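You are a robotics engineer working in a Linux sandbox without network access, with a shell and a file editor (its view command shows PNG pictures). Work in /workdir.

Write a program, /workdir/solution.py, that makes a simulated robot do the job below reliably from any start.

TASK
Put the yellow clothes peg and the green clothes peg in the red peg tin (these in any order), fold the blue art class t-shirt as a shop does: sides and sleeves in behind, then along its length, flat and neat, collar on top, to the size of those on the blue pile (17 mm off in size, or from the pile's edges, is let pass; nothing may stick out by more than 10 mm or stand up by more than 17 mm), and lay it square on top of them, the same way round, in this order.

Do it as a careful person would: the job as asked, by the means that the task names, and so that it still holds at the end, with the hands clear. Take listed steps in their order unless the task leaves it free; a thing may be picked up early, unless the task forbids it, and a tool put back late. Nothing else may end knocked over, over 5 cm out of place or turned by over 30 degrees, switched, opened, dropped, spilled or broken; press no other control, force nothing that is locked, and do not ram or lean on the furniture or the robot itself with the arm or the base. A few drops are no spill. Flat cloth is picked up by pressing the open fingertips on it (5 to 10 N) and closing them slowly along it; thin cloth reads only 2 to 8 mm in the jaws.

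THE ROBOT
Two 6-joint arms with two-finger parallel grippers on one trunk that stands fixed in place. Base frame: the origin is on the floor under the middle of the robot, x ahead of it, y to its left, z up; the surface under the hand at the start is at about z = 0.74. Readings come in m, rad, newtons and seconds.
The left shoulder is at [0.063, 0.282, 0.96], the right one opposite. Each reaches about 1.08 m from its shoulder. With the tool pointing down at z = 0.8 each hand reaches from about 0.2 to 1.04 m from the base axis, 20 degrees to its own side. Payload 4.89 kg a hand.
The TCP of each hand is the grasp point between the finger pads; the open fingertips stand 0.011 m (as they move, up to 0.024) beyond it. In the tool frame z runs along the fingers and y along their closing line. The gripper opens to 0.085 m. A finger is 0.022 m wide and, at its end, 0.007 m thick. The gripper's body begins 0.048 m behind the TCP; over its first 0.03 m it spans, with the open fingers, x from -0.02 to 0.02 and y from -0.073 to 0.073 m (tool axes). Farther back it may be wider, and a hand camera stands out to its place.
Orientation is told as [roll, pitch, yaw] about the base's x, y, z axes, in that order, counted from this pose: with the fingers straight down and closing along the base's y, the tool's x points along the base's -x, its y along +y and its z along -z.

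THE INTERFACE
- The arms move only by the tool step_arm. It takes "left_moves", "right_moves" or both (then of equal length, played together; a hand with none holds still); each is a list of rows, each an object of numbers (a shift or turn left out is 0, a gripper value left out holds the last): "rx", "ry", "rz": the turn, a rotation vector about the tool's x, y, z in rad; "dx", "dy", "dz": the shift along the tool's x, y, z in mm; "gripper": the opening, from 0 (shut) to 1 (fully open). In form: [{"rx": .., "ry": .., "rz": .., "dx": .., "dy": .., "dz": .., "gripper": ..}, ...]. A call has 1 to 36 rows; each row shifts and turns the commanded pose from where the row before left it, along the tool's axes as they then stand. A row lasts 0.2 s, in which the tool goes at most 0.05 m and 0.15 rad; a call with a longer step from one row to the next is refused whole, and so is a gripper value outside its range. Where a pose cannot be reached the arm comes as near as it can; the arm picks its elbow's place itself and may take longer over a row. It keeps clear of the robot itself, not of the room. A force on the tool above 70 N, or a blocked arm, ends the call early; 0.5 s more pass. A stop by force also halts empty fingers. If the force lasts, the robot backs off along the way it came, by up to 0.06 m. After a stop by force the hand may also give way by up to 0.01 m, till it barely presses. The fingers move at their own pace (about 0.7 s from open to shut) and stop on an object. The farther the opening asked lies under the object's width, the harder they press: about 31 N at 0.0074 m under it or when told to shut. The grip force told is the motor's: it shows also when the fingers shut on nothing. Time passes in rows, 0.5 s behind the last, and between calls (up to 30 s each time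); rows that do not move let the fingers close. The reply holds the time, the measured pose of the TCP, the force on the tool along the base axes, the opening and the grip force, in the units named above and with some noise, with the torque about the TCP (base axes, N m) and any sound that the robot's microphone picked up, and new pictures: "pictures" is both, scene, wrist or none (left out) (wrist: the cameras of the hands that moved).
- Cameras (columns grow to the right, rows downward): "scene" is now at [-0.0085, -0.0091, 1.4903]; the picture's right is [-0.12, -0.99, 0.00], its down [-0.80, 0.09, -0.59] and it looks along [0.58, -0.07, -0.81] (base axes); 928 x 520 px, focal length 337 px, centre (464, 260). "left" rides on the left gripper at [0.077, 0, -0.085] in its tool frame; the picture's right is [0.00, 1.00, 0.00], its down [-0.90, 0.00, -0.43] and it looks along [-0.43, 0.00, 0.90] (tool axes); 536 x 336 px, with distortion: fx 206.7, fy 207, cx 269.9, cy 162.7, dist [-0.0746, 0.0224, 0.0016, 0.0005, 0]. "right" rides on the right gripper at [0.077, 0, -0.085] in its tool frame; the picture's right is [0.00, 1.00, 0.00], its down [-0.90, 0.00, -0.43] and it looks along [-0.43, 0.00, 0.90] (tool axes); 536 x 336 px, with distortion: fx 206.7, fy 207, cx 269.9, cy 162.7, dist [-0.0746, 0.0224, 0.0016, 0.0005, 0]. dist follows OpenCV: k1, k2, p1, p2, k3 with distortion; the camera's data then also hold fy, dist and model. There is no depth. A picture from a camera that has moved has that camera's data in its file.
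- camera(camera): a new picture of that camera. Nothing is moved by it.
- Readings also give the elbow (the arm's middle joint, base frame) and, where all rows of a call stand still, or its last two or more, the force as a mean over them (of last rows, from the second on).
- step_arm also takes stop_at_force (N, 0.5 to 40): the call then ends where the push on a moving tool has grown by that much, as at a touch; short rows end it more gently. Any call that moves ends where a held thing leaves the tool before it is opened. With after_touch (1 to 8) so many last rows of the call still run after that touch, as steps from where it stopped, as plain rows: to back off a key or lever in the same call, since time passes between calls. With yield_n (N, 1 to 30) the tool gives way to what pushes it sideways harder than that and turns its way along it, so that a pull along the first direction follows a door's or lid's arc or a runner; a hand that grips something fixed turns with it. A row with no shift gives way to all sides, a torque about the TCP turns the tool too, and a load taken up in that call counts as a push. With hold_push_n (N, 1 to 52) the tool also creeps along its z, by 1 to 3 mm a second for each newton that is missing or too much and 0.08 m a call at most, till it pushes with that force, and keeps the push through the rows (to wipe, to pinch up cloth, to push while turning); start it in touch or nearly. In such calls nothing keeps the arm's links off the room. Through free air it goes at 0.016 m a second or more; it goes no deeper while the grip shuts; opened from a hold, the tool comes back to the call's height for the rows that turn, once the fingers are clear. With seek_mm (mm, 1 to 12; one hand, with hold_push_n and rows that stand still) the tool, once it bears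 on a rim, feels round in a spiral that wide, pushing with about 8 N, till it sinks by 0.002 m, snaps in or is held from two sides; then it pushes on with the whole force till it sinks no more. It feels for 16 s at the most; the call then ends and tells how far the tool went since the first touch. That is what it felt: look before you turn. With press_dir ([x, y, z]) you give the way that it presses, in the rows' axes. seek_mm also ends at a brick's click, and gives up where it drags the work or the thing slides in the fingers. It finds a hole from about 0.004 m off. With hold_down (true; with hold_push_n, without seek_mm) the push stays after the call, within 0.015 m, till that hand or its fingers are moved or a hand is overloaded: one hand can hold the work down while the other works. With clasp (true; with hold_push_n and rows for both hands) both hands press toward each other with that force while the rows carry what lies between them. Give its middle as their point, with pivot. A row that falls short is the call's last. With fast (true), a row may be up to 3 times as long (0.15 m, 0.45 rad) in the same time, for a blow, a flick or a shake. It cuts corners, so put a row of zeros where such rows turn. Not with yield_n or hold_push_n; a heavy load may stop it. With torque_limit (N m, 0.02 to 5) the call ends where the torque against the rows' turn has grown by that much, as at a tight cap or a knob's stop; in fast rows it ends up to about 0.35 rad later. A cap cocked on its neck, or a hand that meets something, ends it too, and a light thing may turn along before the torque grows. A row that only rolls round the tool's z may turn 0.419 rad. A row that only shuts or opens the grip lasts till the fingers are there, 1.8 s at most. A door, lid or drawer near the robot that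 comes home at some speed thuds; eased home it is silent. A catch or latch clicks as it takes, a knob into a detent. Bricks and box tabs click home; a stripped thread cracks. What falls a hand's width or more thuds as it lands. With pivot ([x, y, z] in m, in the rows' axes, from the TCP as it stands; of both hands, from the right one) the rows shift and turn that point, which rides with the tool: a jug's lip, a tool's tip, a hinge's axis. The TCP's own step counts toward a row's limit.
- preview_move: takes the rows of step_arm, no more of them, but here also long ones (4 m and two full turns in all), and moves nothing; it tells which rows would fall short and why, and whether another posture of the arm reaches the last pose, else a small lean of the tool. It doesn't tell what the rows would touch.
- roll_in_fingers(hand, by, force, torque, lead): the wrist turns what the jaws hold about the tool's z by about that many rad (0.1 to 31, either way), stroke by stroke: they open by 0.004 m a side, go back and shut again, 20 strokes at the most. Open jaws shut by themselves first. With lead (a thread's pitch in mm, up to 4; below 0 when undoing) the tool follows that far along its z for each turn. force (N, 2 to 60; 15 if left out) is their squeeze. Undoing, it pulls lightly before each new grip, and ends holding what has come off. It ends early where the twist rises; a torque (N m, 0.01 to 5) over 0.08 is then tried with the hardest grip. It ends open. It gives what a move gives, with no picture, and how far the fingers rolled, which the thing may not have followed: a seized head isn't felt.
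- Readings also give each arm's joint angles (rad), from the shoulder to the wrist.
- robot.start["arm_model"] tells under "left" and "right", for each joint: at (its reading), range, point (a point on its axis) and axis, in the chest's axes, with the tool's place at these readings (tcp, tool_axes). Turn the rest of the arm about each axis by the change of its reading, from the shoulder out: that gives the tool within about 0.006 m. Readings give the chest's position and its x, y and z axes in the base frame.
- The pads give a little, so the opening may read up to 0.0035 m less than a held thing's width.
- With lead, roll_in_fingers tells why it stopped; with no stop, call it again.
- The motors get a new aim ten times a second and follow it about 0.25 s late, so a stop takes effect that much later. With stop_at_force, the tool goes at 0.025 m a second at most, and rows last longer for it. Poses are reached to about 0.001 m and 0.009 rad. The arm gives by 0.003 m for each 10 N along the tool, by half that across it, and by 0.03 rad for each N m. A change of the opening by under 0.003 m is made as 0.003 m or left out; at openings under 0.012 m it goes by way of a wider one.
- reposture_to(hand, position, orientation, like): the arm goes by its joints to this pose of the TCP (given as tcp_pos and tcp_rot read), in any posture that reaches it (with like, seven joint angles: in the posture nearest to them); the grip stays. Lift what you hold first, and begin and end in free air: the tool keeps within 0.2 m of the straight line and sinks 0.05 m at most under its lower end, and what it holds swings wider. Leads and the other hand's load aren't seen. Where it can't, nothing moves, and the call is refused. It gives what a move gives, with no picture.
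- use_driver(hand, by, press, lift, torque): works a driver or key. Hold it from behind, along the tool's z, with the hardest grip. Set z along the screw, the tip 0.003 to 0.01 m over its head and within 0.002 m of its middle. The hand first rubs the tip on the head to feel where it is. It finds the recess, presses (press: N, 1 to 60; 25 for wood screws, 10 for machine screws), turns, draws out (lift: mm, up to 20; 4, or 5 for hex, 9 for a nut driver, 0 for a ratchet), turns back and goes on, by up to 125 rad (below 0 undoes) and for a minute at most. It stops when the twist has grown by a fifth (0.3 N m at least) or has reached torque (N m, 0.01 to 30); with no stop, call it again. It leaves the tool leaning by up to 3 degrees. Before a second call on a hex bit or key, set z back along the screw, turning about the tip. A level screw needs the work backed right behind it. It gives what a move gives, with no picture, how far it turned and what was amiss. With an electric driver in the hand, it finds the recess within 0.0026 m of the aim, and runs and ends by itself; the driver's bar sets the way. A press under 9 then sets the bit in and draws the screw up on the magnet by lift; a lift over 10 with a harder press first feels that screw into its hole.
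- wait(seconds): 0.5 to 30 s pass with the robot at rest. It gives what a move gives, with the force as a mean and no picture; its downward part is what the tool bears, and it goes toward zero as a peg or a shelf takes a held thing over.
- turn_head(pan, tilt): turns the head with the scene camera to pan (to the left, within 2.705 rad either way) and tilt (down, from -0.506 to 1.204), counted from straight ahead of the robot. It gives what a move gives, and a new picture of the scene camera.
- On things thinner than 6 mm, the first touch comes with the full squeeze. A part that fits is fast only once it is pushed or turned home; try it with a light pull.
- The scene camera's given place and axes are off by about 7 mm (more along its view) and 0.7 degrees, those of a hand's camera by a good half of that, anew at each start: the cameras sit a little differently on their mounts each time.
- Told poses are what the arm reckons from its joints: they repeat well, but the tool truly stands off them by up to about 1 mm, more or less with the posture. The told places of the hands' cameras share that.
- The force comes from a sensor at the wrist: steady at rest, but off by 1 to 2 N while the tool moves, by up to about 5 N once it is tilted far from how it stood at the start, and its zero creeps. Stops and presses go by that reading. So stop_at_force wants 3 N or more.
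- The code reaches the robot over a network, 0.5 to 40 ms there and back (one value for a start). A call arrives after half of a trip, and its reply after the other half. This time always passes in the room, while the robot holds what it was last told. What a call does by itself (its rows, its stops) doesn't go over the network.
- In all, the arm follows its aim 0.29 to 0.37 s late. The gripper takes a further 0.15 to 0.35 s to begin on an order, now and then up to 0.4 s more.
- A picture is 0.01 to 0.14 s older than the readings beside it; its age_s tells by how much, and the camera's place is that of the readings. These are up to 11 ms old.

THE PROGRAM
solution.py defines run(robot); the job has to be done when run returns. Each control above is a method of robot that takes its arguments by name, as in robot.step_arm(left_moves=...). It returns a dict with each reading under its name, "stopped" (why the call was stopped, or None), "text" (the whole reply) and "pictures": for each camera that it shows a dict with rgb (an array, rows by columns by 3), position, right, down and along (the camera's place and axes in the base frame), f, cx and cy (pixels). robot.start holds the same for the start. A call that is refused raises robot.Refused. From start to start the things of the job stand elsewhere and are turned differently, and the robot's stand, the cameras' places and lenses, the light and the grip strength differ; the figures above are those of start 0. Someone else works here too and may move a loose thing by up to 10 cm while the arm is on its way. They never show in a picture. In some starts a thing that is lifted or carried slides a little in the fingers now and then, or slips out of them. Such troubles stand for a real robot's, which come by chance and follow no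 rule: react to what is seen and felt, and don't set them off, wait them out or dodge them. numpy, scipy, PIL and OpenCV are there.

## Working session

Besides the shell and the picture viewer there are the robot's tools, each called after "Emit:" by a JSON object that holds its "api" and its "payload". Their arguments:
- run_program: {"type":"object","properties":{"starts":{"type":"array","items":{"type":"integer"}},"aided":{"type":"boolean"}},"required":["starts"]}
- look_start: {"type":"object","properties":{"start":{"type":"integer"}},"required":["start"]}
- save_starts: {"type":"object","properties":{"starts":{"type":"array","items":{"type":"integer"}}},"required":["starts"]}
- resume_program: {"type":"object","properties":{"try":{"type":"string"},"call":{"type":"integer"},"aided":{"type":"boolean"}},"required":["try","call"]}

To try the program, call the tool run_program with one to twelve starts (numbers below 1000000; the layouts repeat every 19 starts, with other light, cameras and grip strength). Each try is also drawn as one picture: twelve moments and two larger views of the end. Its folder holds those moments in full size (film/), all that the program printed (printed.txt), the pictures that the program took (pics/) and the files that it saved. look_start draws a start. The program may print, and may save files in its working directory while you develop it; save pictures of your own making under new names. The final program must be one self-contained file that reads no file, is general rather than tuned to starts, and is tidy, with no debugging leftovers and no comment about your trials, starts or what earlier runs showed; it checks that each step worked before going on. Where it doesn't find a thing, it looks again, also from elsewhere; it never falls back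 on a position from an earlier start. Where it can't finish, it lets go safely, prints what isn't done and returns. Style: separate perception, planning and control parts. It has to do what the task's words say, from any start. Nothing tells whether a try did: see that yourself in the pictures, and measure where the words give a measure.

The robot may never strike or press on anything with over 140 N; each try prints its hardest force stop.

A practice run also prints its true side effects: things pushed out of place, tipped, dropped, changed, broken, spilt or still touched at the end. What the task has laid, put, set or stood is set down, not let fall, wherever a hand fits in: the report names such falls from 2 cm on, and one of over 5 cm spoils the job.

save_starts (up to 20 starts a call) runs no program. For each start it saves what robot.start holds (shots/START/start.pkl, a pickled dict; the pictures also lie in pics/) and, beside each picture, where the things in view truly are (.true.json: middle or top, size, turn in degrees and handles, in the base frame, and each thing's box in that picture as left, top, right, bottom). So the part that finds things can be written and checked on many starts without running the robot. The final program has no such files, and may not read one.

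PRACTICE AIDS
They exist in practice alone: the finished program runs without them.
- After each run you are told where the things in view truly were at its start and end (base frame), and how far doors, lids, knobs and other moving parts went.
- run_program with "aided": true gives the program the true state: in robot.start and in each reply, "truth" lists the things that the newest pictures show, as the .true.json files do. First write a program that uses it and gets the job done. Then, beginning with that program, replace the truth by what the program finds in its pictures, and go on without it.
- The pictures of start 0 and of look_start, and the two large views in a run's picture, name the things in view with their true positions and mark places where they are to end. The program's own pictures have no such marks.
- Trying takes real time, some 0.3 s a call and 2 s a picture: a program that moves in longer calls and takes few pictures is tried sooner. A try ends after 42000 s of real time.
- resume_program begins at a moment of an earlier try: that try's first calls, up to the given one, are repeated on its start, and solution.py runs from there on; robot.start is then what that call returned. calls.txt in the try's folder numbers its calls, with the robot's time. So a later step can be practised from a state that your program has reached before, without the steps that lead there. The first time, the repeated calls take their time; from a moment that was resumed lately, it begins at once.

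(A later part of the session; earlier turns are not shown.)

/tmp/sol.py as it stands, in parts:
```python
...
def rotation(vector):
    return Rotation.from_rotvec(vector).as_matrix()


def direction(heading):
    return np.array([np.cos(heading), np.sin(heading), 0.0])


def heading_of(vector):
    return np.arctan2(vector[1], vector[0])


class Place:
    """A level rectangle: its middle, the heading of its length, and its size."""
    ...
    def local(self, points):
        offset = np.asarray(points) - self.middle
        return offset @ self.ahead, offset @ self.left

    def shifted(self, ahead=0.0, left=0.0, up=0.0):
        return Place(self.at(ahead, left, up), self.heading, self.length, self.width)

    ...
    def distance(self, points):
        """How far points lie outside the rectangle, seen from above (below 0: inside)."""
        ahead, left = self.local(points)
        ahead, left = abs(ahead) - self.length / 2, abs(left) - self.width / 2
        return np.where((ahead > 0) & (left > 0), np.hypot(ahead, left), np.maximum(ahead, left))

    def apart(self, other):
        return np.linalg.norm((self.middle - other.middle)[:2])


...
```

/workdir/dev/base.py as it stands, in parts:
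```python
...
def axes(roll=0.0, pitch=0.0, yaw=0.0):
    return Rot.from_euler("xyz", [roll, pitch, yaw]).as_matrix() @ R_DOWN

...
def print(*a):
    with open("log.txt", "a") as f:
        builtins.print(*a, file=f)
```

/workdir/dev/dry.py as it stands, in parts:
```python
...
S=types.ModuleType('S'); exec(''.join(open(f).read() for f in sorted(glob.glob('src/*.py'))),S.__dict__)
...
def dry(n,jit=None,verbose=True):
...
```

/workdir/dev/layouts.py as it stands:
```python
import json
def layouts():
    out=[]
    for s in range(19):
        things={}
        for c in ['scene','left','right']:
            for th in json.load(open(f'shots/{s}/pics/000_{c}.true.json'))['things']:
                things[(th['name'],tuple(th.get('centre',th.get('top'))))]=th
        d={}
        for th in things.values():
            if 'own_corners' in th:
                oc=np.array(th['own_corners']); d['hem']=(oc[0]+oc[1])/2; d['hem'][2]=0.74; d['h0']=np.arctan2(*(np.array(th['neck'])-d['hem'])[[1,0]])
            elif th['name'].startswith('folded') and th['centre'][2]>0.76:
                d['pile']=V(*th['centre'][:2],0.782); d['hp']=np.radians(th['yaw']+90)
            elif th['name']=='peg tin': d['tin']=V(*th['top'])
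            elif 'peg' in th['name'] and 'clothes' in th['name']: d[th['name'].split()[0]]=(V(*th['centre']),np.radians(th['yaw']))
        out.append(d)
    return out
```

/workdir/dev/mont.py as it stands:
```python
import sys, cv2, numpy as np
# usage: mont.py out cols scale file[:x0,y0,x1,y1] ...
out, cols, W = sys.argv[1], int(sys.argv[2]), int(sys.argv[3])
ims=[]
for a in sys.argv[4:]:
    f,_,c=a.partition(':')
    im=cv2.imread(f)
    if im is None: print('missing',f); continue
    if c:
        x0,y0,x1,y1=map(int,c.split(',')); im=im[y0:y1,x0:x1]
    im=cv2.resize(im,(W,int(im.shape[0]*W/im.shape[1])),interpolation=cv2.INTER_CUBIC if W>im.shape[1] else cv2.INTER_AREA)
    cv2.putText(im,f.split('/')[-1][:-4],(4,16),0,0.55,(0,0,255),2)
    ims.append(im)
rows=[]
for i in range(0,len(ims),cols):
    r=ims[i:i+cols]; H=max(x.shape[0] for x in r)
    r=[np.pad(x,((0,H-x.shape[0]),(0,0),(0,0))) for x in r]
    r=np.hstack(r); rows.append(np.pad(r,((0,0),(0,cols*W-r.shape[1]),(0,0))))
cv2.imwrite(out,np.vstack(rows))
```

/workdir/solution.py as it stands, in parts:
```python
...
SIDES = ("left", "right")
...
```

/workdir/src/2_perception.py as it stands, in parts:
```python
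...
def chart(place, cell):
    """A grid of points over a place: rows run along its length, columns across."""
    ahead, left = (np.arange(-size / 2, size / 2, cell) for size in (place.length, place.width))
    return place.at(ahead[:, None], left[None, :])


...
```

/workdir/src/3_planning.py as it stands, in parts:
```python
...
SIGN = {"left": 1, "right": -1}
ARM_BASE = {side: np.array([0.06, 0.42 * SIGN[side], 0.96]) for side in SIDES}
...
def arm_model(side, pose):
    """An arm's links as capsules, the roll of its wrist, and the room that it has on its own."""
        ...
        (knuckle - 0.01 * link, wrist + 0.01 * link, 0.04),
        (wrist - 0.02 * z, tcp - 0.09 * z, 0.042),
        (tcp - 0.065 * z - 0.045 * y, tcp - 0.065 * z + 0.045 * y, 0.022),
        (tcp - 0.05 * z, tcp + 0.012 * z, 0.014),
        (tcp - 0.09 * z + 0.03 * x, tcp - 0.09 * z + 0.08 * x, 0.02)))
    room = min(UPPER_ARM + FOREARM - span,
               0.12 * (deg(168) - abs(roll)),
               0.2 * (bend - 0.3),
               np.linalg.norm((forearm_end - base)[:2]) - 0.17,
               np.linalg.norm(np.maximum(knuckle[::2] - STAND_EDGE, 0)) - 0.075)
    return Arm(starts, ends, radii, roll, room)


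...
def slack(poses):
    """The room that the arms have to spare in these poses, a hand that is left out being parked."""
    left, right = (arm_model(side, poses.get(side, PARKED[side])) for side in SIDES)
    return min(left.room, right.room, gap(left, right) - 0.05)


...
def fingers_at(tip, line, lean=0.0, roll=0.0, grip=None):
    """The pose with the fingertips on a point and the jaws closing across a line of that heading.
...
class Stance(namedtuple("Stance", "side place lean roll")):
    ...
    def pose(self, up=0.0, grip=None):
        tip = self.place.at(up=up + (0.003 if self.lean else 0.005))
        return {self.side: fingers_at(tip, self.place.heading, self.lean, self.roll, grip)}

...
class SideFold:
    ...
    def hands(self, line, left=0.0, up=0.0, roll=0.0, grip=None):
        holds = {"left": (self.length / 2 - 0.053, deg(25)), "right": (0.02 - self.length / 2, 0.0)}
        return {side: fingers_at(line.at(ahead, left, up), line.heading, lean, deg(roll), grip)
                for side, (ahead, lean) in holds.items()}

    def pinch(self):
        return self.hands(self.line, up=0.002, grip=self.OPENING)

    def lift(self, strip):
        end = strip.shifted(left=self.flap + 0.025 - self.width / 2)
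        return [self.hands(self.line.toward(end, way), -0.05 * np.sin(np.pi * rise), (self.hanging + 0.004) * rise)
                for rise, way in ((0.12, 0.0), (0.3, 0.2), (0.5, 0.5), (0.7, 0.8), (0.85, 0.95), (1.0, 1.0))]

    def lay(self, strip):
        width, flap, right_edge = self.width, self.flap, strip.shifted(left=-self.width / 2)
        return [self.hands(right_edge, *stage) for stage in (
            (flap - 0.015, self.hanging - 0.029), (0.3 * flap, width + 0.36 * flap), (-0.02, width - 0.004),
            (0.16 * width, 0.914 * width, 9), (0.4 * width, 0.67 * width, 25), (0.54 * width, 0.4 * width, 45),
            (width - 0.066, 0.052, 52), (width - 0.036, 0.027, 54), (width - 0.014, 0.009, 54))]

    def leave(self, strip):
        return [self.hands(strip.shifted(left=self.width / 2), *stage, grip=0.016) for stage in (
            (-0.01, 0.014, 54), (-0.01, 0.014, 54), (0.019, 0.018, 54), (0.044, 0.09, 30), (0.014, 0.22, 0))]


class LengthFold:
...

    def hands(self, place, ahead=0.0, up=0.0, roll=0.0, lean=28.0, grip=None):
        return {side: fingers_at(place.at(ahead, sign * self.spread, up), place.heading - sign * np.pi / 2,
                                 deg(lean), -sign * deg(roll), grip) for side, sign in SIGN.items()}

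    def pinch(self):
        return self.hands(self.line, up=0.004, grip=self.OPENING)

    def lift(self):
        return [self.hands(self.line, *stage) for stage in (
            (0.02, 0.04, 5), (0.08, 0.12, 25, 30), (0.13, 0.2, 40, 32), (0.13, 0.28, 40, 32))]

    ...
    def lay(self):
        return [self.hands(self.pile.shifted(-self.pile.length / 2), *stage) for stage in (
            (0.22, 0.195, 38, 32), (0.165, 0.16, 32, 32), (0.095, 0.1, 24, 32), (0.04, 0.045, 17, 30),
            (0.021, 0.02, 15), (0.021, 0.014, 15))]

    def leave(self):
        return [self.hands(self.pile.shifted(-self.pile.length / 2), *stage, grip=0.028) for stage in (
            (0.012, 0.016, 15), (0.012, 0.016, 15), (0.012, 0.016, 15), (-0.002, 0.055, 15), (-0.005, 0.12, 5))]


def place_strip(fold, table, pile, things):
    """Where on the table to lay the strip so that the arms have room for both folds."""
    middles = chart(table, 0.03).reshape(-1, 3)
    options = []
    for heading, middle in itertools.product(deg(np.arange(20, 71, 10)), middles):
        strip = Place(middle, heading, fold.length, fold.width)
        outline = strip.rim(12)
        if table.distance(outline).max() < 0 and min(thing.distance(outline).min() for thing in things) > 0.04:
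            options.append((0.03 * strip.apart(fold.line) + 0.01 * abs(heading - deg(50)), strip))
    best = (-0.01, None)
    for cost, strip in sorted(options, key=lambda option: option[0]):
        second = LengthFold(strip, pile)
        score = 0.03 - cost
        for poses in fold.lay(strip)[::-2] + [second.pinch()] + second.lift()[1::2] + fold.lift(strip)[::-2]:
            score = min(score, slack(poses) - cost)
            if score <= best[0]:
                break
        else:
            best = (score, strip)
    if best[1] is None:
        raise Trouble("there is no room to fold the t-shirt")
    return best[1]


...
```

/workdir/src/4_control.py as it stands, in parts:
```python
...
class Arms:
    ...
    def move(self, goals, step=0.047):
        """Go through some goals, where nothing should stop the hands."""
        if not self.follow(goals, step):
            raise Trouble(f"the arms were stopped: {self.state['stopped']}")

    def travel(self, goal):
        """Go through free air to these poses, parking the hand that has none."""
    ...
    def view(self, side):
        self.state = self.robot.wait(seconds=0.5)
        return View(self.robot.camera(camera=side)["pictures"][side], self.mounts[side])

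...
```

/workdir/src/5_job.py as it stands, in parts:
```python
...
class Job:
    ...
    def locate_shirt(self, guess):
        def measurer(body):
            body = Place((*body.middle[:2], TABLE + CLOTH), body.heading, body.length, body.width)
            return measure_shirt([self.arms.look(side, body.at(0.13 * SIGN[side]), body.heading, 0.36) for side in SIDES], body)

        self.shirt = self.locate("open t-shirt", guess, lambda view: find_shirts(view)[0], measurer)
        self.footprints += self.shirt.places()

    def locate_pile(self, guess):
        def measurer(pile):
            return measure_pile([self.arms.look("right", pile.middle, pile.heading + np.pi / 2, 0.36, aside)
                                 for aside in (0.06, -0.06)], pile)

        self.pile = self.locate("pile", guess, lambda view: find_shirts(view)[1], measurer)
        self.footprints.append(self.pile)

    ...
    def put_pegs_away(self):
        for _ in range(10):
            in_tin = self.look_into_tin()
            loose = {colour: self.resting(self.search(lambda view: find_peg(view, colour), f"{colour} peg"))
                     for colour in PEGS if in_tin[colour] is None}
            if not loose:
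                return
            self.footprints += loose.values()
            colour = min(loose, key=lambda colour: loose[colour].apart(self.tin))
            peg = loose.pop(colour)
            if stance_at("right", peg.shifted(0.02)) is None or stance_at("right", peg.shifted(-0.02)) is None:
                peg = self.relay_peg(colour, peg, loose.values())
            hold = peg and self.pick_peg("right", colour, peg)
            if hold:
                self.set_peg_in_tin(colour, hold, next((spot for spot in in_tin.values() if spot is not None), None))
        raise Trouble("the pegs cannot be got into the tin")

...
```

```bash
cd /workdir && python - <<'EOF'
import sys; sys.path.insert(0,'dev')
from dry import *
np.set_printoptions(precision=3,suppress=True)
for i,l in enumerate(L):
    print(i,'hem',l['hem'][:2],round(np.degrees(l['h0'])),'pile',l['pile'][:2],round(np.degrees(l['hp'])),'tin',l['tin'][:2],'Y',l['yellow'][0][:2],'G',l['green'][0][:2],'edge %.2f'%(l['tin'][0]-0.39))
def terms(side,pose):
    base,tcp,(x,y,z)=S.ARM_BASE[side],pose.tcp,pose.axes.T
    wrist=tcp-S.HAND_LENGTH*z
    sw=S.heading_of(wrist-base)+S.SIGN[side]*np.arcsin(min(1,0.134/np.linalg.norm((wrist-base)[:2])))
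    ac=S.direction(sw+np.pi/2); link=np.cross(z,ac); b=np.linalg.norm(link); link/=b; K=wrist-.1*link; K0=K+.134*S.SIGN[side]*ac
    return dict(roll=round(np.degrees(S.arm_model(side,pose).roll)),bend=round(b,2),rad=round(np.linalg.norm((K0-base)[:2]),3),K=K,room=round(S.arm_model(side,pose).room,3))
for n,cs in ((0,[61]),(12,[59,70,71,72])):
    f=dry(n)
    for c in cs:
        p=min(f.calls[c-1],key=S.slack)
        print(c,[terms(s,p[s]) for s in S.SIDES],S.gap(*[S.arm_model(s,p[s]) for s in S.SIDES]),p['right'].tcp)
EOF
```

```text
0 hem [ 0.376 -0.064] 6 pile [ 0.494 -0.389] 8 tin [ 0.71  -0.445] Y [0.54  0.363] G [0.496 0.155] edge 0.32
1 hem [ 0.476 -0.064] 6 pile [ 0.584 -0.368] -5 tin [ 0.81  -0.445] Y [0.49  0.319] G [0.647 0.219] edge 0.42
2 hem [0.503 0.015] 8 pile [ 0.611 -0.296] 10 tin [ 0.81  -0.345] Y [0.624 0.39 ] G [0.783 0.415] edge 0.42
3 hem [0.553 0.079] 5 pile [ 0.627 -0.307] -3 tin [ 0.86  -0.295] Y [0.534 0.413] G [0.816 0.453] edge 0.47
4 hem [ 0.526 -0.013] 6 pile [ 0.622 -0.405] -3 tin [ 0.86  -0.395] Y [0.643 0.248] G [0.752 0.34 ] edge 0.47
5 hem [0.527 0.144] 8 pile [ 0.58  -0.187] -7 tin [ 0.81  -0.245] Y [0.629 0.566] G [0.861 0.486] edge 0.42
6 hem [0.531 0.133] 6 pile [ 0.579 -0.262] 7 tin [ 0.81  -0.245] Y [0.572 0.443] G [0.76  0.544] edge 0.42
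7 hem [0.568 0.014] 9 pile [ 0.676 -0.256] -5 tin [ 0.91  -0.345] Y [0.677 0.308] G [0.738 0.432] edge 0.52
8 hem [ 0.576 -0.013] 6 pile [ 0.691 -0.342] 15 tin [ 0.91  -0.395] Y [0.65  0.241] G [0.788 0.31 ] edge 0.52
9 hem [0.621 0.104] 2 pile [ 0.68 -0.21] 8 tin [ 0.91  -0.295] Y [0.636 0.382] G [0.815 0.398] edge 0.52
10 hem [ 0.476 -0.013] 6 pile [ 0.586 -0.313] 7 tin [ 0.81  -0.395] Y [0.534 0.378] G [0.497 0.225] edge 0.42
11 hem [0.476 0.037] 6 pile [ 0.582 -0.332] -6 tin [ 0.81  -0.345] Y [0.5   0.255] G [0.636 0.276] edge 0.42
12 hem [0.346 0.087] 6 pile [ 0.497 -0.233] -10 tin [ 0.71  -0.295] Y [0.591 0.358] G [0.629 0.466] edge 0.32
13 hem [0.536 0.137] 4 pile [ 0.618 -0.23 ] 4 tin [ 0.86  -0.245] Y [0.618 0.427] G [0.777 0.455] edge 0.47
14 hem [ 0.483 -0.024] 6 pile [ 0.54  -0.374] 3 tin [ 0.76  -0.395] Y [0.464 0.34 ] G [0.573 0.289] edge 0.37
15 hem [ 0.425 -0.064] 6 pile [ 0.549 -0.477] -2 tin [ 0.76  -0.445] Y [0.452 0.235] G [0.621 0.255] edge 0.37
16 hem [0.526 0.037] 6 pile [ 0.643 -0.368] 16 tin [ 0.86  -0.345] Y [0.562 0.35 ] G [0.738 0.412] edge 0.47
17 hem [0.562 0.025] 5 pile [ 0.658 -0.315] 4 tin [ 0.86  -0.345] Y [0.678 0.374] G [0.841 0.404] edge 0.47
18 hem [0.526 0.136] 6 pile [ 0.641 -0.238] -15 tin [ 0.86  -0.245] Y [0.634 0.398] G [0.744 0.507] edge 0.47
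0 t=176 calls 65 pics 30 cpu 1 {'strip': ([0.6, 0.07], 50), 'end': 'Done: the pegs are in the tin and the t-shirt lies folded on the pile.'} ['call 61 move/fold_onto_pile -0.011']
61 [{'roll': -26, 'bend': np.float64(1.0), 'rad': np.float64(0.616), 'K': array([ 0.252, -0.181,  1.017]), 'room': np.float64(0.14)}, {'roll': 160, 'bend': np.float64(0.91), 'rad': np.float64(0.195), 'K': array([ 0.284, -0.497,  1.102]), 'room': np.float64(0.017)}] 0.03942264622629538 [ 0.378 -0.453  0.862]
12 t=185 calls 75 pics 32 cpu 1 {'relay': [[0.49, 0.35]], 'strip': ([0.6, 0.19], 60), 'end': 'Done: the pegs are in the tin and the t-shirt lies folded on the pile.'} ['call 59 move/fold_sides -0.021', 'call 70 move/move_cloth -0.043', 'call 71 move/fold_onto_pile -0.069', 'call 72 pat_flat/fold_shirt -0.010']
59 [{'roll': 62, 'bend': np.float64(0.95), 'rad': np.float64(0.216), 'K': array([0.309, 0.37 , 0.819]), 'room': np.float64(0.046)}, {'roll': -4, 'bend': np.float64(0.59), 'rad': np.float64(0.496), 'K': array([0.17 , 0.082, 0.921]), 'room': np.float64(0.049)}] 0.029260077118595497 [0.385 0.073 0.772]
70 [{'roll': -57, 'bend': np.float64(0.96), 'rad': np.float64(0.457), 'K': array([0.306, 0.012, 0.988]), 'room': np.float64(0.132)}, {'roll': 100, 'bend': np.float64(0.87), 'rad': np.float64(0.127), 'K': array([ 0.223, -0.333,  1.016]), 'room': np.float64(-0.043)}] 0.05526731750685898 [ 0.39  -0.262  0.827]
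71 [{'roll': -56, 'bend': np.float64(0.96), 'rad': np.float64(0.441), 'K': array([0.285, 0.018, 1.022]), 'room': np.float64(0.133)}, {'roll': 101, 'bend': np.float64(0.87), 'rad': np.float64(0.101), 'K': array([ 0.2  , -0.328,  1.052]), 'room': np.float64(-0.069)}] 0.05526731750686148 [ 0.367 -0.258  0.862]
72 [{'roll': -54, 'bend': np.float64(0.93), 'rad': np.float64(0.436), 'K': array([0.321, 0.047, 1.122]), 'room': np.float64(0.127)}, {'roll': 95, 'bend': np.float64(0.89), 'rad': np.float64(0.16), 'K': array([ 0.249, -0.33 ,  1.14 ]), 'room': np.float64(-0.01)}] 0.09465998210022565 [ 0.381 -0.253  0.927]
```

```bash
cd /workdir && python - <<'EOF'
p='src/3_planning.py'
s=open(p).read()
s=s.replace('''               np.linalg.norm((forearm_end - base)[:2]) - 0.17,''','''               np.linalg.norm((forearm_end - base)[:2]) - 0.145 - 0.2 * max(0.0, 1.03 - forearm_end[2]),''')
s=s.replace('''    def hands(self, place, ahead=0.0, up=0.0, roll=0.0, lean=28.0, grip=None):
        return {side: fingers_at(place.at(ahead, sign * self.spread, up), place.heading - sign * np.pi / 2,
                                 deg(lean), -sign * deg(roll), grip) for side, sign in SIGN.items()}
''','''    def hands(self, place, ahead=0.0, up=0.0, roll=0.0, lean=28.0, grip=None):
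        return {side: fingers_at(place.at(ahead, sign * self.spread, up), place.heading - sign * np.pi / 2,
                                 deg(lean), -sign * deg(roll), grip) for side, sign in SIGN.items()}

    def over_pile(self, ahead, up, roll, lean=28.0, grip=None):
        """Poses counted from the pile's near edge, rolled less where the arms lack room."""
        options = [self.hands(self.pile, ahead - self.pile.length / 2, up, less, lean, grip)
                   for less in np.arange(roll, roll - 21, -2)]
        return max(options, key=lambda poses: min(slack(poses), 0.0))
''')
s=s.replace('''        return [self.hands(self.pile.shifted(-self.pile.length / 2), *stage) for stage in (''','''        return [self.over_pile(*stage) for stage in (''')
s=s.replace('''        return [self.hands(self.pile.shifted(-self.pile.length / 2), *stage, grip=0.028) for stage in (''','''        return [self.over_pile(*stage, grip=0.028) for stage in (''')
s=s.replace('''        for poses in fold.lay(strip)[::-2] + [second.pinch()] + second.lift()[1::2] + fold.lift(strip)[::-2]:''','''        for poses in fold.leave(strip)[2:] + fold.lay(strip)[::2] + fold.lift(strip)[1::2] + [second.pinch()] + second.lift():''')
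s=s.replace("middles = chart(table, 0.03)","middles = chart(table, 0.02)").replace("table.distance(outline).max() < 0 and","table.distance(outline).max() < 0.01 and")
open(p,'w').write(s)
p='src/5_job.py'
s=open(p).read()
s=s.replace("key=lambda colour: loose[colour].apart(self.tin))","key=lambda colour: np.linalg.norm(loose[colour].middle - ARM_BASE[\"right\"]))")
open(p,'w').write(s)
EOF
python dev/dry.py | sed "s/'end': 'Done[^']*'//"
```

```text
0 t=176 calls 65 pics 30 cpu 1 {'strip': ([0.6, 0.06], 50), } []
1 t=178 calls 65 pics 30 cpu 1 {'strip': ([0.7, 0.06], 50), } []
2 t=212 calls 85 pics 34 cpu 2 {'relay': [[0.6, 0.27], [0.6, 0.27]], 'strip': ([0.72, 0.13], 50), } []
3 t=200 calls 75 pics 32 cpu 2 {'relay': [[0.75, -0.15]], 'strip': ([0.73, 0.15], 50), } []
4 t=194 calls 75 pics 32 cpu 2 {'relay': [[0.64, 0.23]], 'strip': ([0.74, 0.09], 50), } []
5 t=210 calls 85 pics 34 cpu 2 {'relay': [[0.47, 0.08], [0.47, 0.08]], 'strip': ([0.69, 0.2], 50), } []
6 t=215 calls 85 pics 34 cpu 3 {'relay': [[0.47, 0.35], [0.71, -0.09]], 'strip': ([0.69, 0.21], 50), } []
7 t=212 calls 85 pics 34 cpu 2 {'relay': [[0.62, 0.26], [0.62, 0.26]], 'strip': ([0.78, 0.16], 30), } []
8 t=203 calls 75 pics 32 cpu 1 {'relay': [[0.64, 0.24]], 'strip': ([0.8, 0.16], 30), } ['call 58 move/move_cloth -0.001']
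9 t=218 calls 85 pics 34 cpu 1 {'relay': [[0.63, 0.39], [0.67, 0.35]], 'strip': ([0.79, 0.17], 30), } []
10 t=193 calls 75 pics 32 cpu 1 {'relay': [[0.56, 0.31]], 'strip': ([0.7, 0.11], 50), } []
11 t=177 calls 65 pics 30 cpu 1 {'strip': ([0.7, 0.1], 50), } []
12 t=185 calls 75 pics 32 cpu 1 {'relay': [[0.49, 0.35]], 'strip': ([0.61, 0.17], 60), } []
13 t=214 calls 85 pics 34 cpu 2 {'relay': [[0.62, 0.39], [0.62, 0.39]], 'strip': ([0.72, 0.17], 50), } []
14 t=179 calls 65 pics 30 cpu 2 {'strip': ([0.7, 0.09], 50), } []
15 t=178 calls 65 pics 30 cpu 1 {'strip': ([0.65, 0.04], 50), } []
16 t=196 calls 75 pics 32 cpu 2 {'relay': [[0.57, 0.27]], 'strip': ([0.73, 0.15], 50), } []
17 t=212 calls 85 pics 34 cpu 1 {'relay': [[0.62, 0.26], [0.62, 0.26]], 'strip': ([0.76, 0.1], 50), } []
18 t=214 calls 85 pics 34 cpu 2 {'relay': [[0.71, -0.08], [0.73, -0.1]], 'strip': ([0.73, 0.16], 50), } []
```

```bash
cd /workdir && cat > dev/spy.py <<'EOF'


# ---------------- dev spy
import builtins, sys, time, traceback
T0 = time.time(); TRUTH = {}; CALLS = [0]
def log(*a):
    with open("log.txt", "a") as f: builtins.print(*a, file=f)
def print(*a):
    log("PRINT", *a); builtins.print(*a)
def note(reply):
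    for t in reply.get("truth") or []:
        key = t["name"]
        if key.startswith("folded"): key = "pile" if t["centre"][2] > 0.76 else "lower"
        TRUTH[key] = t
class Spy:
    def __init__(s, robot):
        s._r = robot; s.start = robot.start; s.Refused = robot.Refused; note(robot.start)
    def __getattr__(s, name):
        def call(**k):
            r = getattr(s._r, name)(**k); CALLS[0] += 1; note(r)
            if name == "step_arm":
                who = [f.name for f in traceback.extract_stack()[:-1] if f.name not in ("send", "play", "follow", "call", "run", "wrapped", "<module>", "main")][-2:]
                sides = [h for h in SIDES if k.get(h + "_moves")]
                log(f"  #{CALLS[0]} t={r['clock']:.1f} real={time.time()-T0:.0f}", "/".join(who), len(k[sides[0] + "_moves"]),
                    *[f"{h[0]} {r[h+'_tcp_pos']} F{r[h+'_contact_force']} w{r[h+'_grip_width']}" for h in sides], "STOP " + r["stopped"] if r["stopped"] else "",
                    *["NOTE " + l for l in r["text"].split("\n") if ("row" in l or "sound" in l or "heard" in l)])
            return r
        return call
def true_place(key):
    t = TRUTH.get(key)
    if t is None: return None
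    if "own_corners" in t:
        oc = np.array(t["own_corners"]); hem = (oc[0] + oc[1]) / 2; h = heading_of(np.array(t["neck"]) - hem)
        return Place(hem + 0.224 * direction(h), h, 0.448, 0.332)
    if key == "pile": return Place((*t["centre"][:2], t["foot_top_z"][1]), deg(t["yaw"] + 90), 0.229, 0.189)
    return Place((*t["centre"][:2], t["foot_top_z"][1]), deg(t["yaw"]), *t["size"][:2])
def compare(tag, est, key):
    t = true_place(key)
    if est is None or t is None: return log("EST", tag, "none" if est is None else np.round(est.middle, 3)), 
    a, b = t.local(est.middle)
    log("EST", tag, "da %.1f db %.1f dz %.1f dh %.1f L %.1f W %.1f" % (1000 * a, 1000 * b, 1000 * (est.middle - t.middle)[2], (np.degrees(est.heading - t.heading) + 90) % 180 - 90, 1000 * est.length, 1000 * est.width))
SHIRT = "blue art class t-shirt"
def rel(tag, place):
    c = TRUTH.get(SHIRT)
    if not c: return
    f = lambda q: " ".join("(%d,%d,%d)" % (*(1000 * x for x in place.local(p)), 1000 * (p - place.middle)[2]) for p in np.array(q))
    log("REL", tag, "corners", f(c["corners"]), "own", f(c["own_corners"]), "neck", f([c["neck"]]), "mid", f([c["centre"]]), "top %d" % (1000 * (c["top_z"] - place.middle[2])))
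def wrap(owner, name, after):
    get, put = (owner.__getitem__, owner.__setitem__) if isinstance(owner, dict) else (lambda n: getattr(owner, n), lambda n, v: setattr(owner, n, v))
    original = get(name)
    def wrapped(*a, **k):
        r = original(*a, **k); after(r, *a); return r
    put(name, wrapped)
G = globals(); kind = lambda v: "wrist" if "dist" in v.picture else "scene"
wrap(G, "calibrate", lambda r, *a: log("MOUNT", np.round(r * 1000, 1)))
wrap(G, "track_pattern", lambda r, *a: log("TRACKS", len(r)))
wrap(G, "measure_shirt", lambda r, *a: (compare("shirt", r and r.body, SHIRT), log("    sleeves", r and round(r.sleeves, 4))))
wrap(G, "measure_pile", lambda r, *a: (compare("pile", r, "pile"), r and log("PILE", r.middle.round(4).tolist(), round(r.heading, 4), round(r.length, 4), round(r.width, 4))))
wrap(G, "find_tin", lambda r, v: compare("tin-" + kind(v), r, "red peg tin"))
wrap(G, "find_peg", lambda r, v, c, *a: compare(f"{c}-" + kind(v), r, c + " clothes peg"))
def in_tin(r, v, c, tin):
    t, p = TRUTH.get("red peg tin"), TRUTH.get(c + " clothes peg")
    log("INTIN", c, r is not None, p and t and (np.round(np.array(true_place("red peg tin").local(p["centre"])) * 1000), p["centre"][2], p["yaw"], p["tilt"]))
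wrap(G, "peg_in_tin", in_tin)
wrap(Job, "locate_strip", lambda r, *a: (log("STRIP", r.middle.round(4).tolist(), round(r.heading, 4), round(r.length, 4), round(r.width, 4)), rel("strip", r)))
real_run = run
def inspect(job, tag):
    pile = true_place("pile") or job.pile; arms = job.arms
    side = rotation(-deg(50) * pile.ahead) @ rotation((pile.heading - np.pi / 2) * UP) @ FINGERS_DOWN
    top = Pose(pile.at(up=0.19), rotation(pile.heading * UP) @ FINGERS_DOWN, WIDE_OPEN)
    arms.travel({"right": top, "left": Pose(pile.at(0, 0.3, 0.2), side, WIDE_OPEN)})
    arms.move([{"left": Pose(pile.at(0, 0.2, 0.055), side)}])
    import json
    for h in SIDES:
        v = arms.view(h); cv2.imwrite(f"z_{tag}_{h}.png", np.ascontiguousarray(v.rgb[:, :, ::-1]))
        p = dict(v.picture, position=v.position, right=v.axes[:, 0], down=v.axes[:, 1], along=v.axes[:, 2])
        json.dump({k: (x.tolist() if hasattr(x, "tolist") else x) for k, x in p.items() if k != "rgb"}, open(f"z_{tag}_{h}.json", "w"))
    log("pile", pile.middle.tolist(), pile.heading); rel(tag, pile)
    arms.move([{"left": Pose(pile.at(0, 0.3, 0.2), side)}])
def run(robot):
    try: main(Spy(robot))
    except Exception: log("CRASH", traceback.format_exc()); raise
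EOF
cat > dev/m_pegs.py <<'EOF'
def main(robot):
    Job.fold_shirt = lambda self: (self.locate_shirt(self.shirt.body), self.locate_pile(self.pile))
    real_run(robot)
EOF
cat > dev/build.sh <<'EOF'
#!/bin/bash
cd /workdir
if [ -z "$1" ]; then cat src/*.py > solution.py; else cat src/*.py dev/spy.py "$@" > solution.py; fi
python -c "import ast;ast.parse(open('solution.py').read())" && wc -l solution.py
EOF
chmod +x dev/build.sh && dev/build.sh dev/m_pegs.py
```

```text
1119 solution.py
```

Emit:
{"api": "run_program", "payload": {"starts": [0,9,12], "aided": true}}

```text
start 0: the program ran to its end; ended at 121 s after 75 calls; force stops 0; side effects: none; picture: runs/015_start0/film.png
truly, at the start (base frame, m): yellow clothes peg middle [0.54, 0.363, 0.748], turned -123.0 degrees; peg tin top [0.71, -0.445, 0.744], turned -90.0 degrees; green clothes peg middle [0.496, 0.155, 0.748], turned 21.0 degrees; blue art class t-shirt middle [0.606, -0.039, 0.742], its own corners (two of the hem, then the upper outer ends) [[0.358, 0.102, 0.742], [0.393, -0.229, 0.742], [0.747, -0.278, 0.743], [0.694, 0.224, 0.743]], the middle of its top edge [0.808, -0.018, 0.742], 100% lying open; red peg tin middle [0.71, -0.445, 0.757], turned -90.0 degrees; folded blue t-shirt middle [0.494, -0.389, 0.771], turned -82.0 degrees; folded blue t-shirt middle [0.506, -0.379, 0.75], turned -85.0 degrees
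truly, at the end (base frame, m): yellow clothes peg middle [0.54, 0.363, 0.748], turned -123.0 degrees; peg tin top [0.703, -0.445, 0.744], turned -90.0 degrees; green clothes peg middle [0.694, -0.445, 0.752], turned -89.0 degrees; blue art class t-shirt middle [0.606, -0.039, 0.742], its own corners (two of the hem, then the upper outer ends) [[0.358, 0.102, 0.742], [0.393, -0.229, 0.742], [0.747, -0.278, 0.743], [0.694, 0.224, 0.743]], the middle of its top edge [0.808, -0.018, 0.742], 100% lying open; folded blue t-shirt middle [0.494, -0.389, 0.771], turned -82.0 degrees; folded blue t-shirt middle [0.506, -0.379, 0.75], turned -85.0 degrees; red peg tin middle [0.703, -0.445, 0.757], turned -90.0 degrees
Done: the pegs are in the tin and the t-shirt lies folded on the pile.

start 9: the program ran to its end; ended at 105 s after 60 calls; force stops 0; side effects: none; picture: runs/015_start9/film.png
truly, at the start (base frame, m): yellow clothes peg middle [0.636, 0.382, 0.748], turned 61.0 degrees; peg tin top [0.91, -0.295, 0.744], turned -90.0 degrees; green clothes peg middle [0.815, 0.398, 0.748], turned -35.0 degrees; blue art class t-shirt middle [0.852, 0.112, 0.742], its own corners (two of the hem, then the upper outer ends) [[0.615, 0.27, 0.742], [0.627, -0.063, 0.742], [0.976, -0.136, 0.743], [0.957, 0.369, 0.743]], the middle of its top edge [1.055, 0.12, 0.742], 100% lying open; folded blue t-shirt middle [0.68, -0.21, 0.771], turned -82.0 degrees; folded blue t-shirt middle [0.691, -0.199, 0.75], turned -85.0 degrees
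truly, at the end (base frame, m): yellow clothes peg middle [0.891, -0.299, 0.752], turned -89.0 degrees; peg tin top [0.903, -0.294, 0.744], turned -89.0 degrees; green clothes peg middle [0.815, 0.398, 0.748], turned -35.0 degrees; blue art class t-shirt middle [0.852, 0.112, 0.742], its own corners (two of the hem, then the upper outer ends) [[0.615, 0.27, 0.742], [0.627, -0.063, 0.742], [0.976, -0.136, 0.743], [0.957, 0.369, 0.743]], the middle of its top edge [1.055, 0.12, 0.742], 100% lying open; folded blue t-shirt middle [0.68, -0.21, 0.771], turned -82.0 degrees
Stopped, as the peg does not go into the tin.  Not done: put the pegs in the tin; fold the t-shirt and lay it on the pile.

start 12: the program ran to its end; ended at 179 s after 110 calls; force stops 0; side effects: none; picture: runs/015_start12/film.png
truly, at the start (base frame, m): yellow clothes peg middle [0.591, 0.358, 0.748], turned -179.0 degrees; peg tin top [0.71, -0.295, 0.744], turned -90.0 degrees; green clothes peg middle [0.629, 0.466, 0.748], turned -10.0 degrees; blue art class t-shirt middle [0.576, 0.111, 0.742], its own corners (two of the hem, then the upper outer ends) [[0.329, 0.253, 0.742], [0.363, -0.078, 0.743], [0.715, -0.128, 0.743], [0.663, 0.371, 0.744]], the middle of its top edge [0.778, 0.131, 0.742], 100% lying open; folded blue t-shirt middle [0.497, -0.233, 0.771], turned -100.0 degrees; folded blue t-shirt middle [0.507, -0.236, 0.75], turned -102.0 degrees; red peg tin middle [0.71, -0.295, 0.757], turned -90.0 degrees
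truly, at the end (base frame, m): yellow clothes peg middle [0.698, -0.302, 0.752], turned 90.0 degrees; peg tin top [0.71, -0.295, 0.744], turned -90.0 degrees; green clothes peg middle [0.722, -0.3, 0.752], turned -94.0 degrees; blue art class t-shirt middle [0.576, 0.111, 0.742], its own corners (two of the hem, then the upper outer ends) [[0.329, 0.253, 0.742], [0.363, -0.078, 0.743], [0.715, -0.128, 0.743], [0.663, 0.372, 0.741]], the middle of its top edge [0.778, 0.131, 0.742], 100% lying open; red peg tin middle [0.71, -0.295, 0.757], turned -90.0 degrees; folded blue t-shirt middle [0.497, -0.233, 0.771], turned -100.0 degrees; folded blue t-shirt middle [0.507, -0.236, 0.75], turned -102.0 degrees
Done: the pegs are in the tin and the t-shirt lies folded on the pile.
```

```bash
cd /workdir && grep -v "^  #" runs/015_start0/log.txt; echo; grep -v "^  #" runs/015_start9/log.txt;  echo; grep -v "^  #" runs/015_start12/log.txt; echo; grep  "^  #" runs/015_start9/log.txt | tail -22 | cut -c1-230; ls runs/015_start0/pics | head -50
```

```text
TRACKS 43
MOUNT [-1.2  4.3 -4.4 -1.  -0.7  0.1]
TRACKS 46
MOUNT [ 0.7 -1.  -4.6 -1.7  0.3 -7.9]
EST shirt da 0.0 db -0.8 dz 2.0 dh -0.2 L 447.6 W 329.5
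    sleeves 0.2572
EST pile da -0.5 db 2.0 dz -7.0 dh -0.0 L 223.1 W 181.4
PILE [0.4932, -0.3871, 0.775] 0.1396 0.2231 0.1814
EST tin-scene da -16.0 db -21.0 dz 0.0 dh 0.0 L 130.0 W 92.0
EST tin-wrist da -1.0 db -1.0 dz 0.0 dh 0.0 L 120.0 W 68.0
INTIN yellow False (array([-808., -170.]), 0.748, -123.0, 0)
INTIN green False (array([-600., -214.]), 0.748, 21.0, 0)
EST yellow-scene da -2.6 db -9.2 dz -4.8 dh -1.3 L 84.4 W 22.8
EST green-scene da -10.4 db 7.1 dz -4.8 dh 1.7 L 78.5 W 21.4
EST green-wrist da -1.3 db 1.0 dz -3.2 dh 0.6 L 80.9 W 20.9
EST green-wrist da -1.5 db 0.9 dz -3.2 dh 0.4 L 84.4 W 21.1
EST tin-wrist da -0.3 db -1.4 dz 0.0 dh -1.3 L 118.5 W 69.0
INTIN yellow True (array([-808., -163.]), 0.748, -123.0, 0)
INTIN green True (array([-0., -9.]), 0.752, -89.0, 0)
EST shirt da -0.1 db -0.2 dz 2.0 dh -0.0 L 448.4 W 329.8
    sleeves 0.2574
EST pile da -0.5 db 1.9 dz -7.0 dh -0.2 L 223.1 W 180.9
PILE [0.4933, -0.3872, 0.775] 0.1361 0.2231 0.1809
PRINT Done: the pegs are in the tin and the t-shirt lies folded on the pile.

TRACKS 46
MOUNT [ 1.4 -1.7 -0.7  4.7  7.5  6.3]
TRACKS 39
MOUNT [-1.3 -1.5  8.7 -5.1  0.9 -5.1]
EST shirt da -2.3 db -0.1 dz 2.0 dh 0.0 L 446.6 W 331.4
    sleeves 0.2554
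EST pile da -2.4 db 1.1 dz -5.0 dh 0.8 L 221.6 W 181.1
PILE [0.6775, -0.2092, 0.777] 0.1536 0.2216 0.1811
EST tin-scene da -10.0 db -35.0 dz 0.0 dh 0.0 L 126.0 W 104.0
EST tin-wrist da -1.0 db -3.0 dz 0.0 dh 0.0 L 120.0 W 72.0
INTIN yellow False (array([-677., -274.]), 0.748, 61.0, 0)
INTIN green False (array([-693.,  -95.]), 0.748, -35.0, 0)
EST yellow-scene da -11.2 db 14.1 dz -4.8 dh -0.8 L 85.8 W 28.1
EST green-scene da -15.6 db -14.9 dz -4.8 dh -0.2 L 86.3 W 38.9
EST yellow-wrist da -2.9 db 1.0 dz -3.2 dh 0.5 L 86.5 W 21.4
EST yellow-wrist da -1.6 db 1.0 dz -3.2 dh -0.2 L 94.4 W 21.4
PRINT Stopped, as the peg does not go into the tin.  Not done: put the pegs in the tin; fold the t-shirt and lay it on the pile.

TRACKS 34
MOUNT [ 2.9 -0.6  6.1 -0.1 -3.8 -0.8]
TRACKS 39
MOUNT [-0.3 -0.6 -1.9  1.   6.4  3.1]
EST shirt da -1.2 db -0.6 dz 1.5 dh 0.3 L 444.6 W 327.3
    sleeves 0.2571
EST pile da -0.4 db -0.5 dz -6.0 dh 0.8 L 220.6 W 179.5
PILE [0.4965, -0.2334, 0.776] -0.1606 0.2206 0.1795
EST tin-scene da -14.0 db -10.0 dz 0.0 dh 0.0 L 122.0 W 94.0
EST tin-wrist da -0.0 db 0.0 dz 0.0 dh 0.0 L 118.0 W 66.0
INTIN yellow False (array([-653., -119.]), 0.748, -179.0, 0)
INTIN green False (array([-761.,  -81.]), 0.748, -10.0, 0)
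EST yellow-scene da -1.3 db -0.7 dz -4.8 dh 2.2 L 82.0 W 23.4
EST green-scene da -3.1 db -2.4 dz -4.8 dh 1.1 L 84.0 W 28.7
EST yellow-wrist da 4.1 db 1.1 dz 0.8 dh 0.4 L 80.3 W 20.3
EST yellow-wrist da 7.0 db 0.9 dz 0.8 dh 0.6 L 86.4 W 20.2
EST tin-wrist da -0.0 db 0.0 dz 0.0 dh 0.0 L 118.0 W 66.0
INTIN yellow True (array([ 7., -8.]), 0.752, 90.0, 0)
INTIN green False (array([-761.,  -75.]), 0.748, -10.0, 0)
EST green-scene da -3.1 db -2.4 dz -4.8 dh 1.2 L 84.1 W 28.7
EST green-wrist da -1.4 db 0.5 dz -3.2 dh -0.6 L 79.5 W 20.8
EST green-wrist da -0.1 db 0.7 dz -3.2 dh -0.2 L 84.6 W 20.9
EST green-wrist da -3.3 db -0.1 dz -3.2 dh 0.4 L 78.4 W 21.1
EST green-wrist da -2.4 db -0.1 dz -3.2 dh 0.7 L 82.1 W 20.3
EST tin-wrist da -0.0 db 0.0 dz 0.0 dh 0.0 L 118.0 W 66.0
INTIN yellow True (array([  7., -12.]), 0.752, 90.0, 0)
INTIN green True (array([ 5., 12.]), 0.752, -94.0, 0)
EST shirt da -1.2 db -1.0 dz 1.5 dh 0.3 L 445.0 W 326.7
    sleeves 0.2575
EST pile da -0.3 db -0.5 dz -7.0 dh 0.8 L 220.7 W 179.8
PILE [0.4966, -0.2335, 0.775] -0.1606 0.2207 0.1798
PRINT Done: the pegs are in the tin and the t-shirt lies folded on the pile.

  #15 t=24.1 real=18 look/travel 11 l [0.5502, 0.55, 1.0299] F[-0.3, 0.2, 0.0] w0.0853 r [0.8679, 0.0958, 0.8966] F[0.2, 1.9, 0.4] w0.0853 
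  #18 t=28.3 real=21 look/travel 12 l [0.5502, 0.5501, 1.0299] F[-0.2, 0.3, -0.1] w0.0853 r [0.7699, 0.125, 0.9871] F[0.1, 1.2, 0.3] w0.0853 
  #21 t=33.7 real=25 look/travel 16 l [0.9298, 0.1541, 1.0148] F[0.1, 0.8, 0.6] w0.0853 r [0.5495, -0.5503, 1.0305] F[-0.2, 0.9, -0.1] w0.0853 
  #24 t=41.2 real=31 look/travel 24 l [0.5482, 0.548, 1.0284] F[-0.5, 0.1, 0.0] w0.0853 r [0.6311, 0.1041, 1.0084] F[-0.8, 0.6, -0.1] w0.0853 
  #27 t=48.8 real=37 lookouts/travel 24 l [0.5511, 0.5508, 1.0315] F[-0.3, 0.5, 0.3] w0.0853 r [0.5537, -0.5493, 1.0271] F[-0.3, 0.3, 0.1] w0.0853 
  #29 t=53.2 real=40 look/travel 13 l [0.5499, 0.5497, 1.0296] F[-0.1, 0.3, -0.5] w0.0853 r [0.5956, -0.1502, 1.0295] F[-0.4, 0.6, 0.7] w0.0853 
  #32 t=55.8 real=42 look/travel 3 l [0.5495, 0.5505, 1.0303] F[0.0, 0.4, 0.3] w0.0853 r [0.7149, -0.137, 1.03] F[-0.8, 0.5, 0.4] w0.0853 
  #35 t=61.0 real=47 lookouts/travel 13 l [0.5496, 0.5502, 1.0302] F[0.0, 0.2, -0.2] w0.0853 r [0.5484, -0.5494, 1.029] F[-0.1, 0.1, 0.0] w0.0853 
  #37 t=65.8 real=51 look/travel 10 l [0.5496, 0.5502, 1.0302] F[-0.2, 0.3, 0.3] w0.0853 r [0.9159, -0.2918, 0.9306] F[-0.4, 0.5, 0.3] w0.0853 
  #40 t=69.6 real=55 lookouts/travel 10 l [0.5496, 0.5501, 1.0303] F[-0.1, 0.3, 0.3] w0.0853 r [0.5495, -0.5502, 1.0296] F[-0.2, -0.3, 0.0] w0.0853 
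  #42 t=71.8 real=57 lookouts/travel 1 l [0.5496, 0.5503, 1.0302] F[0.2, 0.3, 0.1] w0.0853 r [0.5502, -0.5504, 1.0305] F[-0.2, 0.6, -0.4] w0.0853 
  #44 t=77.6 real=61 pick_peg/travel 20 l [0.5497, 0.5501, 1.0302] F[0.2, 0.2, 0.2] w0.0853 r [0.6115, 0.3713, 0.8805] F[-0.2, 0.5, -0.4] w0.0504 
  #47 t=79.9 real=63 pick_peg/move 2 r [0.6296, 0.372, 0.7997] F[-0.1, 0.6, 0.0] w0.05 
  #50 t=81.9 real=65 pick_peg/move 1 r [0.6297, 0.3726, 0.799] F[-0.3, 0.8, -0.2] w0.0504 
  #51 t=84.6 real=67 pick_peg/lower 10 r [0.6297, 0.3726, 0.7695] F[0.1, 1.1, 0.3] w0.0504 
  #52 t=86.5 real=69 pick_peg/set_grip 2 r [0.6292, 0.3725, 0.7695] F[-0.2, 0.7, 0.0] w0.0181 
  #53 t=93.2 real=75 set_peg_in_tin/carry_peg 25 r [0.8965, -0.283, 0.8229] F[-0.2, 1.1, 1.3] w0.0181 
  #56 t=97.4 real=80 set_peg_in_tin/lower 17 r [0.8963, -0.2838, 0.794] F[0.3, 0.5, 1.7] w0.0181 STOP stopped in row 13 (right hand): the force on the tool changed by as much as was asked; the commanded pose now lies on the row's 
  #57 t=98.5 real=81 let_go/lower 9 r [0.8962, -0.2838, 0.794] F[-0.7, 0.9, 2.2] w0.0181 STOP stopped in row 3 (right hand): the force on the tool changed by as much as was asked; the commanded pose now lies on the row's line, as 
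  #58 t=100.2 real=83 let_go/set_grip 2 r [0.8962, -0.2837, 0.794] F[-0.2, 1.2, 1.4] w0.0356 
  #59 t=101.4 real=83 travel/move 2 r [0.8956, -0.2843, 0.8806] F[-0.1, 1.0, 0.7] w0.0356 
  #60 t=104.8 real=86 let_go/travel 13 l [0.5497, 0.5494, 1.0304] F[-0.4, 0.0, -0.1] w0.0853 r [0.5508, -0.5504, 1.0291] F[-0.4, 0.6, -0.2] w0.0356 
000_left.json
000_left.png
000_right.json
000_right.png
000_scene.json
000_scene.png
002_scene.json
002_scene.png
006_left.json
006_left.png
009_left.json
009_left.png
013_left.json
013_left.png
017_right.json
017_right.png
021_right.json
021_right.png
024_right.json
024_right.png
028_left.json
028_left.png
032_right.json
032_right.png
034_scene.json
034_scene.png
037_right.json
037_right.png
041_right.json
041_right.png
044_scene.json
044_scene.png
047_right.json
047_right.png
049_scene.json
049_scene.png
051_scene.json
051_scene.png
055_right.json
055_right.png
058_right.json
058_right.png
066_right.json
066_right.png
075_right.json
075_right.png
079_left.json
079_left.png
083_right.json
083_right.png
```

```bash
cd /workdir && python dev/mont.py view/a.png 3 536 runs/015_start0/pics/{037,047,055,058,066,075}_right.png && python - <<'EOF'
import cv2
a=cv2.imread('/workdir/view/a.png')
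b=cv2.imread('/workdir/runs/015_start0/pics/075_right.png')[30:150,190:350]
c=cv2.imread('/workdir/runs/015_start0/pics/037_right.png')[10:190,150:450]
import numpy as np
b=cv2.resize(b,None,fx=4,fy=4,interpolation=cv2.INTER_CUBIC); c=cv2.resize(c,(800,480),interpolation=cv2.INTER_CUBIC)
r=np.hstack([b,c]); r=np.pad(r,((0,0),(0,a.shape[1]-r.shape[1]),(0,0)))
cv2.imwrite('/workdir/view/a.png',np.vstack([a,r]))
EOF
```

```text
(no output)
```

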